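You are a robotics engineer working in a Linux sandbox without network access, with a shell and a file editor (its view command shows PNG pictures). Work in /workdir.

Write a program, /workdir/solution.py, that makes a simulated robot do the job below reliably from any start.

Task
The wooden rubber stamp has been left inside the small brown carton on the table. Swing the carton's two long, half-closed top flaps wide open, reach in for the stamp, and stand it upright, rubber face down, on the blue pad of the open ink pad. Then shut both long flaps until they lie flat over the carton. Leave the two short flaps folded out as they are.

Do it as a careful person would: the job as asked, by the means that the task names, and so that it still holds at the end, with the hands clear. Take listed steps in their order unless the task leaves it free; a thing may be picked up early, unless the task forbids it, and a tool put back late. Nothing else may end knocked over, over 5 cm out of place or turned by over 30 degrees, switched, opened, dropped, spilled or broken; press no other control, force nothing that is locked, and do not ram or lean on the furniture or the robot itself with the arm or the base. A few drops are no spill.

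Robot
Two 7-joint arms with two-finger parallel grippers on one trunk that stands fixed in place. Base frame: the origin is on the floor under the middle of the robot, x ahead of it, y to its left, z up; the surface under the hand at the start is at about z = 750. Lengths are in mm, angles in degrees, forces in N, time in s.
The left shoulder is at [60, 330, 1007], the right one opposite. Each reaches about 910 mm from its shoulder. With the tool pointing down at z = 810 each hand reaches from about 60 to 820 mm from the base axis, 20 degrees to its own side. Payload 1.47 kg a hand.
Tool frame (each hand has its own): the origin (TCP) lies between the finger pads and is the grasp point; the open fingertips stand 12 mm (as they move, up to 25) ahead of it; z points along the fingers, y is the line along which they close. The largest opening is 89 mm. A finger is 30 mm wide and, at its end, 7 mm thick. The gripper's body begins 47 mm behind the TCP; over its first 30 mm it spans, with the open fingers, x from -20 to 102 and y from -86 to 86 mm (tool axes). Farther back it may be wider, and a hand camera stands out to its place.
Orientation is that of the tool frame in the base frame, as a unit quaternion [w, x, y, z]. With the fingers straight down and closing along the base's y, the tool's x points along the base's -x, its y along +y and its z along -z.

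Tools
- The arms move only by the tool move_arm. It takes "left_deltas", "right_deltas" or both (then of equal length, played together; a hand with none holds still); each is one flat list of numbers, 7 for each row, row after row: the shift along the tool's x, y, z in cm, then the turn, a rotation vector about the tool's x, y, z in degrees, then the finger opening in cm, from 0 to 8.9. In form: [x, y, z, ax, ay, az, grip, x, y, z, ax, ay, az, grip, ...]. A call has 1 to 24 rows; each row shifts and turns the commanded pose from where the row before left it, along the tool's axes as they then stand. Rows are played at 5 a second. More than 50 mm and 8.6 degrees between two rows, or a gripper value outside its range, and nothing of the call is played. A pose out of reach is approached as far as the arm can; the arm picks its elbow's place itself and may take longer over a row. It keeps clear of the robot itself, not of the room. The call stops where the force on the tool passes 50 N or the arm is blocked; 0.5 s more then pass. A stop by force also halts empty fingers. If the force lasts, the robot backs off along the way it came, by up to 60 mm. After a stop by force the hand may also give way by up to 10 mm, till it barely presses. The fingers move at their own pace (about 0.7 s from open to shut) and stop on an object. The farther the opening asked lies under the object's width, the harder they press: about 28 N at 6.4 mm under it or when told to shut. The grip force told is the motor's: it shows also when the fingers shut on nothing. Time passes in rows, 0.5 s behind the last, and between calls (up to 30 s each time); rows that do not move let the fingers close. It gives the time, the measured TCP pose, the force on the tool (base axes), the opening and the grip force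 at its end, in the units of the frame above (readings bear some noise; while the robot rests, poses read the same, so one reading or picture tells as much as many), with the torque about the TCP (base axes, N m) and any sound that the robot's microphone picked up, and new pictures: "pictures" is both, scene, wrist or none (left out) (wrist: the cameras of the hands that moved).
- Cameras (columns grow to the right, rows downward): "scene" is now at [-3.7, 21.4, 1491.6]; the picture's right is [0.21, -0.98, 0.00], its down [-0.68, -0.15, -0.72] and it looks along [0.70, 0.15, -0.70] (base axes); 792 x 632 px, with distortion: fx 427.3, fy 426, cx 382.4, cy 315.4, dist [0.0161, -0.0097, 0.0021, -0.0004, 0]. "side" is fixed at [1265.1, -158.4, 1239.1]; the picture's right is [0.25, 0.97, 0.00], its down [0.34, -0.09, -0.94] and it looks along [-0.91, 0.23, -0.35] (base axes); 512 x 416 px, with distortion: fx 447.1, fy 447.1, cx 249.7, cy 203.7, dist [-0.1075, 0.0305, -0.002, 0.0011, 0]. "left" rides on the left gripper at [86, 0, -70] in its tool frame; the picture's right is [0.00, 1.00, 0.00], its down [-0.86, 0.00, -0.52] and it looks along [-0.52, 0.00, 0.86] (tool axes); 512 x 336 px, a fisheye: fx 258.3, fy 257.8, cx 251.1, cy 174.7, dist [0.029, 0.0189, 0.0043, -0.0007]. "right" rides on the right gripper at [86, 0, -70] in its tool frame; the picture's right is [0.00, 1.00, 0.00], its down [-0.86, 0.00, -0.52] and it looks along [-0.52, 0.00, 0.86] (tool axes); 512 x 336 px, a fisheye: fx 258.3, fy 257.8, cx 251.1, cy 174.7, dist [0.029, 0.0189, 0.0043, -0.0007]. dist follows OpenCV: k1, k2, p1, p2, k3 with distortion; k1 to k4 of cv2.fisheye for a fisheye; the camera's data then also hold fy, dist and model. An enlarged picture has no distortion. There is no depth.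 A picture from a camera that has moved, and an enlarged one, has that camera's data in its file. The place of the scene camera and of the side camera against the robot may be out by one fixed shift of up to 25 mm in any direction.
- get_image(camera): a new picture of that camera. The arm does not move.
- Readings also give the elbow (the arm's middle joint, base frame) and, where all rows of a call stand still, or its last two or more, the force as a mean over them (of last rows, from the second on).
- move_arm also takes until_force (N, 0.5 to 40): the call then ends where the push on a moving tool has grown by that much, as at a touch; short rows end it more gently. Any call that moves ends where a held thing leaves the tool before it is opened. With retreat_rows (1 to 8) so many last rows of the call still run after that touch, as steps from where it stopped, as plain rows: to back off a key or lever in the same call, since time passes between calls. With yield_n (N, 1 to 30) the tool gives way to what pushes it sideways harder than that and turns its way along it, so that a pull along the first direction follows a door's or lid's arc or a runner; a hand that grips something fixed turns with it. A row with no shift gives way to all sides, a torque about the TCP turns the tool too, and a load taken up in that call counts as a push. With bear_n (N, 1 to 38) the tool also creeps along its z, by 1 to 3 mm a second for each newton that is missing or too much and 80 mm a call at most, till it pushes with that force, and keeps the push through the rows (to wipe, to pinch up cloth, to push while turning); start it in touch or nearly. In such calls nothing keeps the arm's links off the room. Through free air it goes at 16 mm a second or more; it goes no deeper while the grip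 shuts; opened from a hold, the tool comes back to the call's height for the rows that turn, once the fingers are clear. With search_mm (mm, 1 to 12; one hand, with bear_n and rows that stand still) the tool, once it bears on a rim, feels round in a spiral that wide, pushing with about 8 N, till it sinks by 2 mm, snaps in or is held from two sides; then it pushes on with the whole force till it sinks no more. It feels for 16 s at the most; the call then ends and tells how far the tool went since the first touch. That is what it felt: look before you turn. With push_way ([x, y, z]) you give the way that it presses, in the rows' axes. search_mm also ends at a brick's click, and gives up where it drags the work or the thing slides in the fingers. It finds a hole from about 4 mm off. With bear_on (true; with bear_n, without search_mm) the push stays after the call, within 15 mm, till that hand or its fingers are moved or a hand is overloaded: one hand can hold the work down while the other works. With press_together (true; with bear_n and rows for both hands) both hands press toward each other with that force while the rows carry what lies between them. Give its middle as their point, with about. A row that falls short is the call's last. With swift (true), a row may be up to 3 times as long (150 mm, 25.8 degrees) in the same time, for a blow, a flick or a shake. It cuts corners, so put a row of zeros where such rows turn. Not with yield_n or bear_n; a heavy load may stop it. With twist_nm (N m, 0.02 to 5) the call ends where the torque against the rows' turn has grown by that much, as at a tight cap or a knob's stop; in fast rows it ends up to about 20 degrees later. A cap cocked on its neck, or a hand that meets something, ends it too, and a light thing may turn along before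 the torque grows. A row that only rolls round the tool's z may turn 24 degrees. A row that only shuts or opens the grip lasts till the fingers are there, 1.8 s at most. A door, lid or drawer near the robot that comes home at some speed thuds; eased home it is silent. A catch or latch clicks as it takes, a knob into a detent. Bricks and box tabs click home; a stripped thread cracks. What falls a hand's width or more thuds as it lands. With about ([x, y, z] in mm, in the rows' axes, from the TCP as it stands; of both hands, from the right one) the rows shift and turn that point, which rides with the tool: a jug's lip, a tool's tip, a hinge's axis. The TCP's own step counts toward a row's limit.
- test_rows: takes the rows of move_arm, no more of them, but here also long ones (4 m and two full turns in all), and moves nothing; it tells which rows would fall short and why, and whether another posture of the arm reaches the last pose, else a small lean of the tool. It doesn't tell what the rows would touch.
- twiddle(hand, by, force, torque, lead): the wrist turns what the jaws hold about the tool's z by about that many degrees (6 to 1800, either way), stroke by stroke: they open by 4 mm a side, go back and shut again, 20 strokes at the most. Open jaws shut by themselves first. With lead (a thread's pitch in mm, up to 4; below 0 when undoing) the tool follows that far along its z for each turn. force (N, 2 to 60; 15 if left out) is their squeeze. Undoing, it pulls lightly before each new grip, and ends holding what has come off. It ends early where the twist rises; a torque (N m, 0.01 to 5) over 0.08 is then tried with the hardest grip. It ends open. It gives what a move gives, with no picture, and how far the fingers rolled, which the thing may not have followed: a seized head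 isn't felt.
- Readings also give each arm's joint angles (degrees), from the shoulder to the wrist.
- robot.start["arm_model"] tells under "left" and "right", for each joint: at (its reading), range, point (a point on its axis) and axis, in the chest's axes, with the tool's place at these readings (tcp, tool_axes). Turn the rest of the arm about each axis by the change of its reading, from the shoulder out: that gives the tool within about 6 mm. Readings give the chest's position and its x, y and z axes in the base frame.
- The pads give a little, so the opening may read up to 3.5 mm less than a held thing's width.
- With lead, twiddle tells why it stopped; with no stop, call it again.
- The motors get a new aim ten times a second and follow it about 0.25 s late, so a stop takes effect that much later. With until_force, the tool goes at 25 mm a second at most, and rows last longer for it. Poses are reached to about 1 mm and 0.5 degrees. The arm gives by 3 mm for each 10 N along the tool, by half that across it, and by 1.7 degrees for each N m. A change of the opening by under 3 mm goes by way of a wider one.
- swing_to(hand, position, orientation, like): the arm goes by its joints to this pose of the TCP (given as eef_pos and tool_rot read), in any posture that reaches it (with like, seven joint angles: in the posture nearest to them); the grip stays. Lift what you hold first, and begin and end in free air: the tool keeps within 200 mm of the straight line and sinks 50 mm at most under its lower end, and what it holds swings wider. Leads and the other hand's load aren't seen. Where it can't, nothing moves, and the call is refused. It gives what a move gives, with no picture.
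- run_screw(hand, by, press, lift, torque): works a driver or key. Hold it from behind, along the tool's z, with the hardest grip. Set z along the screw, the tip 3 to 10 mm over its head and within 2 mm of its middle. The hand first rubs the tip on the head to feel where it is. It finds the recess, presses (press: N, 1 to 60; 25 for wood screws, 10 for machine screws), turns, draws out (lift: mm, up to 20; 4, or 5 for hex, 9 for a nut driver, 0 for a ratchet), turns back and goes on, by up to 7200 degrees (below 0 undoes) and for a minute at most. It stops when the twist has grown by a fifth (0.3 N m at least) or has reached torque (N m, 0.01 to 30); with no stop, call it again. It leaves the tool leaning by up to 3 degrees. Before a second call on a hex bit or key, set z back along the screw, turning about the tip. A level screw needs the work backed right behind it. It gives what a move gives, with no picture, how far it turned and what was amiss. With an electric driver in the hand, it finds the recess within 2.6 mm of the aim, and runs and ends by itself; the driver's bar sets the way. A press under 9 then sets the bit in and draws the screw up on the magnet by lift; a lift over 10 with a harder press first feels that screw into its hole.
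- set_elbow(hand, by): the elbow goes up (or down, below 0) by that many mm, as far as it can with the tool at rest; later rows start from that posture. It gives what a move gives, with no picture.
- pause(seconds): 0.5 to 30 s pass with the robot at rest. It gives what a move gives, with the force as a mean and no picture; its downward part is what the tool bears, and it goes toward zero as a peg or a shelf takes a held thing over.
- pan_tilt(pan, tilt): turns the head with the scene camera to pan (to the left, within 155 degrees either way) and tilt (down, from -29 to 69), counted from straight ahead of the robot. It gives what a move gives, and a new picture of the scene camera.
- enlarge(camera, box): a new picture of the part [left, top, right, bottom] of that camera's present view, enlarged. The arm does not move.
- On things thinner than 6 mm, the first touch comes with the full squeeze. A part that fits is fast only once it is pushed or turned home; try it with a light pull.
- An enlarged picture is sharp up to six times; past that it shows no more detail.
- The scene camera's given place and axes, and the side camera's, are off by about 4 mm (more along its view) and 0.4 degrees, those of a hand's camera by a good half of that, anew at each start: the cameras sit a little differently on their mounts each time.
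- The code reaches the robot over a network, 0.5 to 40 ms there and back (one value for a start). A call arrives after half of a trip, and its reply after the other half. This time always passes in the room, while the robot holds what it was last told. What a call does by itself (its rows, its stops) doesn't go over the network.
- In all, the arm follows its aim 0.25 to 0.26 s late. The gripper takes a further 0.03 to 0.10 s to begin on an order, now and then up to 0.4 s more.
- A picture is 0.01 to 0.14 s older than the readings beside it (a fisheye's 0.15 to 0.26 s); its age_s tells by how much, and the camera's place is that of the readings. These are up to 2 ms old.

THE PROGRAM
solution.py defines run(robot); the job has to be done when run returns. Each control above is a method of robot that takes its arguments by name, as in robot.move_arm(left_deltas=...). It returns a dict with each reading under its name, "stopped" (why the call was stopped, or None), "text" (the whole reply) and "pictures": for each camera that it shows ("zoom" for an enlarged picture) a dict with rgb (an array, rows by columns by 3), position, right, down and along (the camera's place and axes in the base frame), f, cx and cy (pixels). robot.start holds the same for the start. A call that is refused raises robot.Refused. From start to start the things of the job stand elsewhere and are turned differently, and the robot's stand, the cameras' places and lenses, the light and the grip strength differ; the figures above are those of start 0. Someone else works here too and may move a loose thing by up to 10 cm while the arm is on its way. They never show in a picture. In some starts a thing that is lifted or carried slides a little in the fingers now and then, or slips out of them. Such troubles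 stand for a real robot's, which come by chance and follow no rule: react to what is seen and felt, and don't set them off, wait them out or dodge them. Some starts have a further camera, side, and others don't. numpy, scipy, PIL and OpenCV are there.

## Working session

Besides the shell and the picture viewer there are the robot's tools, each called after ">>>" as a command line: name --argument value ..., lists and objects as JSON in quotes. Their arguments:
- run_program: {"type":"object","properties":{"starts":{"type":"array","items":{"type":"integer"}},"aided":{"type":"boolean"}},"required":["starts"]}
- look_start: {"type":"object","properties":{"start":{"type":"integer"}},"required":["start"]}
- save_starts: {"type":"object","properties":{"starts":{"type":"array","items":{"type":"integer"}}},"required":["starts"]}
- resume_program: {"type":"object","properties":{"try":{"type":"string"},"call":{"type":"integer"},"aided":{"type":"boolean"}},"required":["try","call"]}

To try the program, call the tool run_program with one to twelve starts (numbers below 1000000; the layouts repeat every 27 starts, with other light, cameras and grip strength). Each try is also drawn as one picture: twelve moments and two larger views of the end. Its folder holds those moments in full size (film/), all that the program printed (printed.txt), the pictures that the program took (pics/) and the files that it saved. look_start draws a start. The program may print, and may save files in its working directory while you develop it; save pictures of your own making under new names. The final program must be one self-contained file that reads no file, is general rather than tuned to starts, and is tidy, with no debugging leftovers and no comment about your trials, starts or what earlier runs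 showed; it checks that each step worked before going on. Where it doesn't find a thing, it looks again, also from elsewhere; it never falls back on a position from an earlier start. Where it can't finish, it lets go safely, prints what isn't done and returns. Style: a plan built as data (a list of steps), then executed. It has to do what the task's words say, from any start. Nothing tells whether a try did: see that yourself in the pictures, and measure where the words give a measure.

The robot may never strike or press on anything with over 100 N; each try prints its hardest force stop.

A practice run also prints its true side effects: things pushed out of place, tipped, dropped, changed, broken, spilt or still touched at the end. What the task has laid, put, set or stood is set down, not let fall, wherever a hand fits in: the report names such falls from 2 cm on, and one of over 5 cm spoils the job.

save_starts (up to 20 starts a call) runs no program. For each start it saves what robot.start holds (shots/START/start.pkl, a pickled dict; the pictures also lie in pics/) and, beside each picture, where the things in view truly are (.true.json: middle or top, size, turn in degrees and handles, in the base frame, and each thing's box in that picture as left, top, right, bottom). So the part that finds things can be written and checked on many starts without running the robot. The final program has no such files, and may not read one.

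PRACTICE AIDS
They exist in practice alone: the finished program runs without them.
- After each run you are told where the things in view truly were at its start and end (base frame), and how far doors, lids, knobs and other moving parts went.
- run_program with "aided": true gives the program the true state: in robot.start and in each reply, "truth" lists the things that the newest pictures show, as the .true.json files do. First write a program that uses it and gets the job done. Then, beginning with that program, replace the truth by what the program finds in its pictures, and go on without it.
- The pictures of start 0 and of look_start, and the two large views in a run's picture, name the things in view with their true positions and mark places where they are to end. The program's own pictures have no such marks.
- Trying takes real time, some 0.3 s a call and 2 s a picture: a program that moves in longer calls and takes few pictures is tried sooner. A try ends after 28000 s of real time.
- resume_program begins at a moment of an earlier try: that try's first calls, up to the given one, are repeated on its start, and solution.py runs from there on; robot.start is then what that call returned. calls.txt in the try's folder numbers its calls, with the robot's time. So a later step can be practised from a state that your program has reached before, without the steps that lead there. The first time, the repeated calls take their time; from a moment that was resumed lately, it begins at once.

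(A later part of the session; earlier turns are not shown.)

View /workdir/runs/048_start123666/film.png

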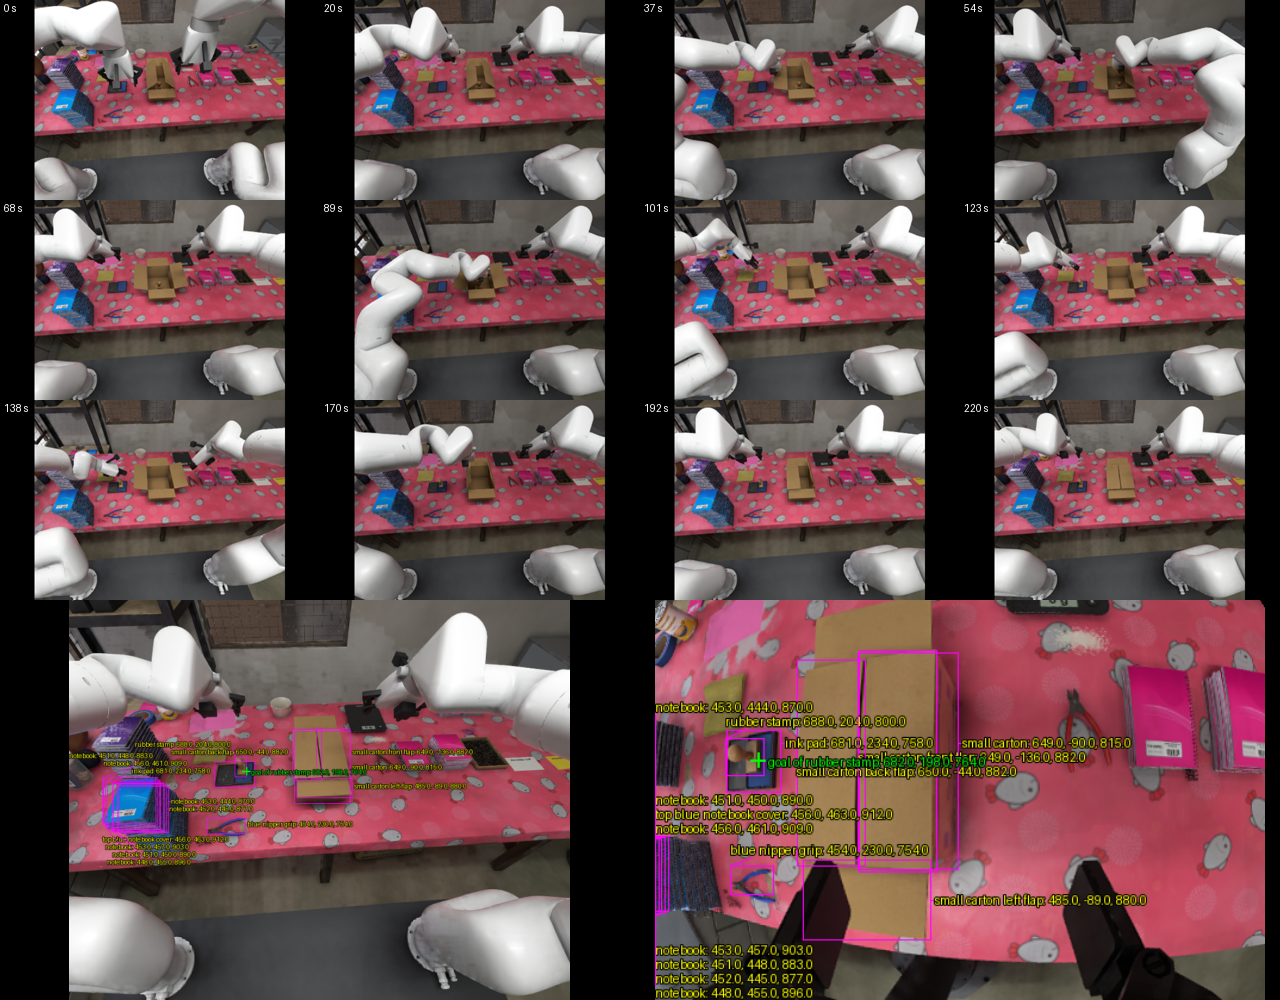

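View /workdir/runs/048_start123666/pics/179_zoom.png

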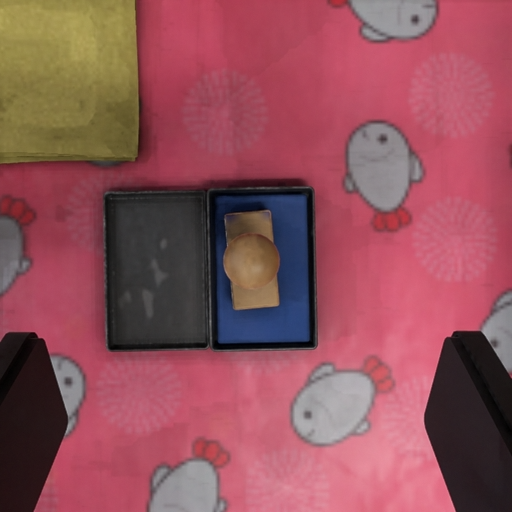

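```bash
cd /workdir; grep -n "PAD_\|STAMP_\|BLOCK" solution.py | head -30; grep -n "open(\|import \|truth\|imwrite\|\.save(" solution.py | head -30
```

```text
162:STAMP_BLOCK = box((-30.5, 30.5), (-14.5, 14.5), (4, 17.5))
163:STAMP_FACE = box((-28.5, 28.5), (-12.5, 12.5), (0, 4))
166:STAMP_BOXES = np.array([STAMP_BLOCK, STAMP_FACE, box((-14, 14), (-14, 14), (17, 71))])
180:PAD_HALF = np.array([50.0, 31.0])
181:PAD_TOP = TABLE + 14.0
182:PAD_CASE = box((-55, 55), (-36, 36), (TABLE - PAD_TOP, 0))
608:    STROKES = np.concatenate([edge_strokes([box(*np.outer(PAD_HALF, (-1, 1)), (0, 0))], 6),
609:                              edge_strokes([PAD_CASE], 8)])
611:    BEYOND = (np.abs(AREA[:, :2]) - PAD_HALF).max(1)
621:        return self.pose(values)[..., None, :, :] @ PAD_CASE
653:        for middle in spot_blobs(view, "blue", area, PAD_TOP, 72):
699:    STROKES = edge_strokes([STAMP_BLOCK], 4.5)
712:        return self.pose(values)[..., None, :, :] @ STAMP_BOXES[:2]
778:            if separation((stamp @ STAMP_BOXES)[:, None], screens).min() > -12:
834:                 | within(pad, self.GROUND, PAD_HALF + (30, 100)) & (self.carved < TABLE + 120))
850:        taken = ~self.bare | within(pad, self.GROUND, PAD_HALF + (20, 90))
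1045:    return separation(parts, STAMP_BLOCK, sweeps[..., None, :]).min(1)
1098:        round_stamp = room.clearance(moved(stamps[worth], end), STAMP_BOXES, back * (leg > 0))
1118:    faces = carry(stamp @ STAMP_BLOCK, np.concatenate([np.eye(3), -np.eye(3)]))
1131:        blocked = room.clearance(moved(stamp, pull / 2 + 8 * UP)[None], STAMP_BOXES, pull / 2) < -2
1469:            boxes.append([self.pad @ PAD_CASE])
1471:            boxes.append(self.stamp @ STAMP_BOXES)
1484:        return self.held @ STAMP_BOXES if side == self.holder else NO_BOXES
1579:        stamp = NO_BOXES if self.stamp is None else self.stamp @ STAMP_BOXES
1627:        grounds = [(self.pad, PAD_HALF + 5), (shift(0, 0, TABLE), np.array([np.inf, np.inf])),
1774:        if in_sight(view.eye, carry(job.stamp @ STAMP_BOXES[[0, 2]], 0.6 * CORNERS),
1813:    if (within(job.pad, place_of(stamp)[None], PAD_HALF).all()
1861:            and within(job.pad, carry(job.stamp @ STAMP_FACE, CORNERS), PAD_HALF - 4).all())
6:from contextlib import contextmanager, suppress
7:from dataclasses import dataclass, replace
8:from functools import cached_property, partial
9:from itertools import chain, dropwhile, product
10:from operator import itemgetter
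11:from typing import Callable
13:import cv2
14:import numpy as np
15:from scipy import ndimage
16:from scipy.spatial.transform import Rotation
```

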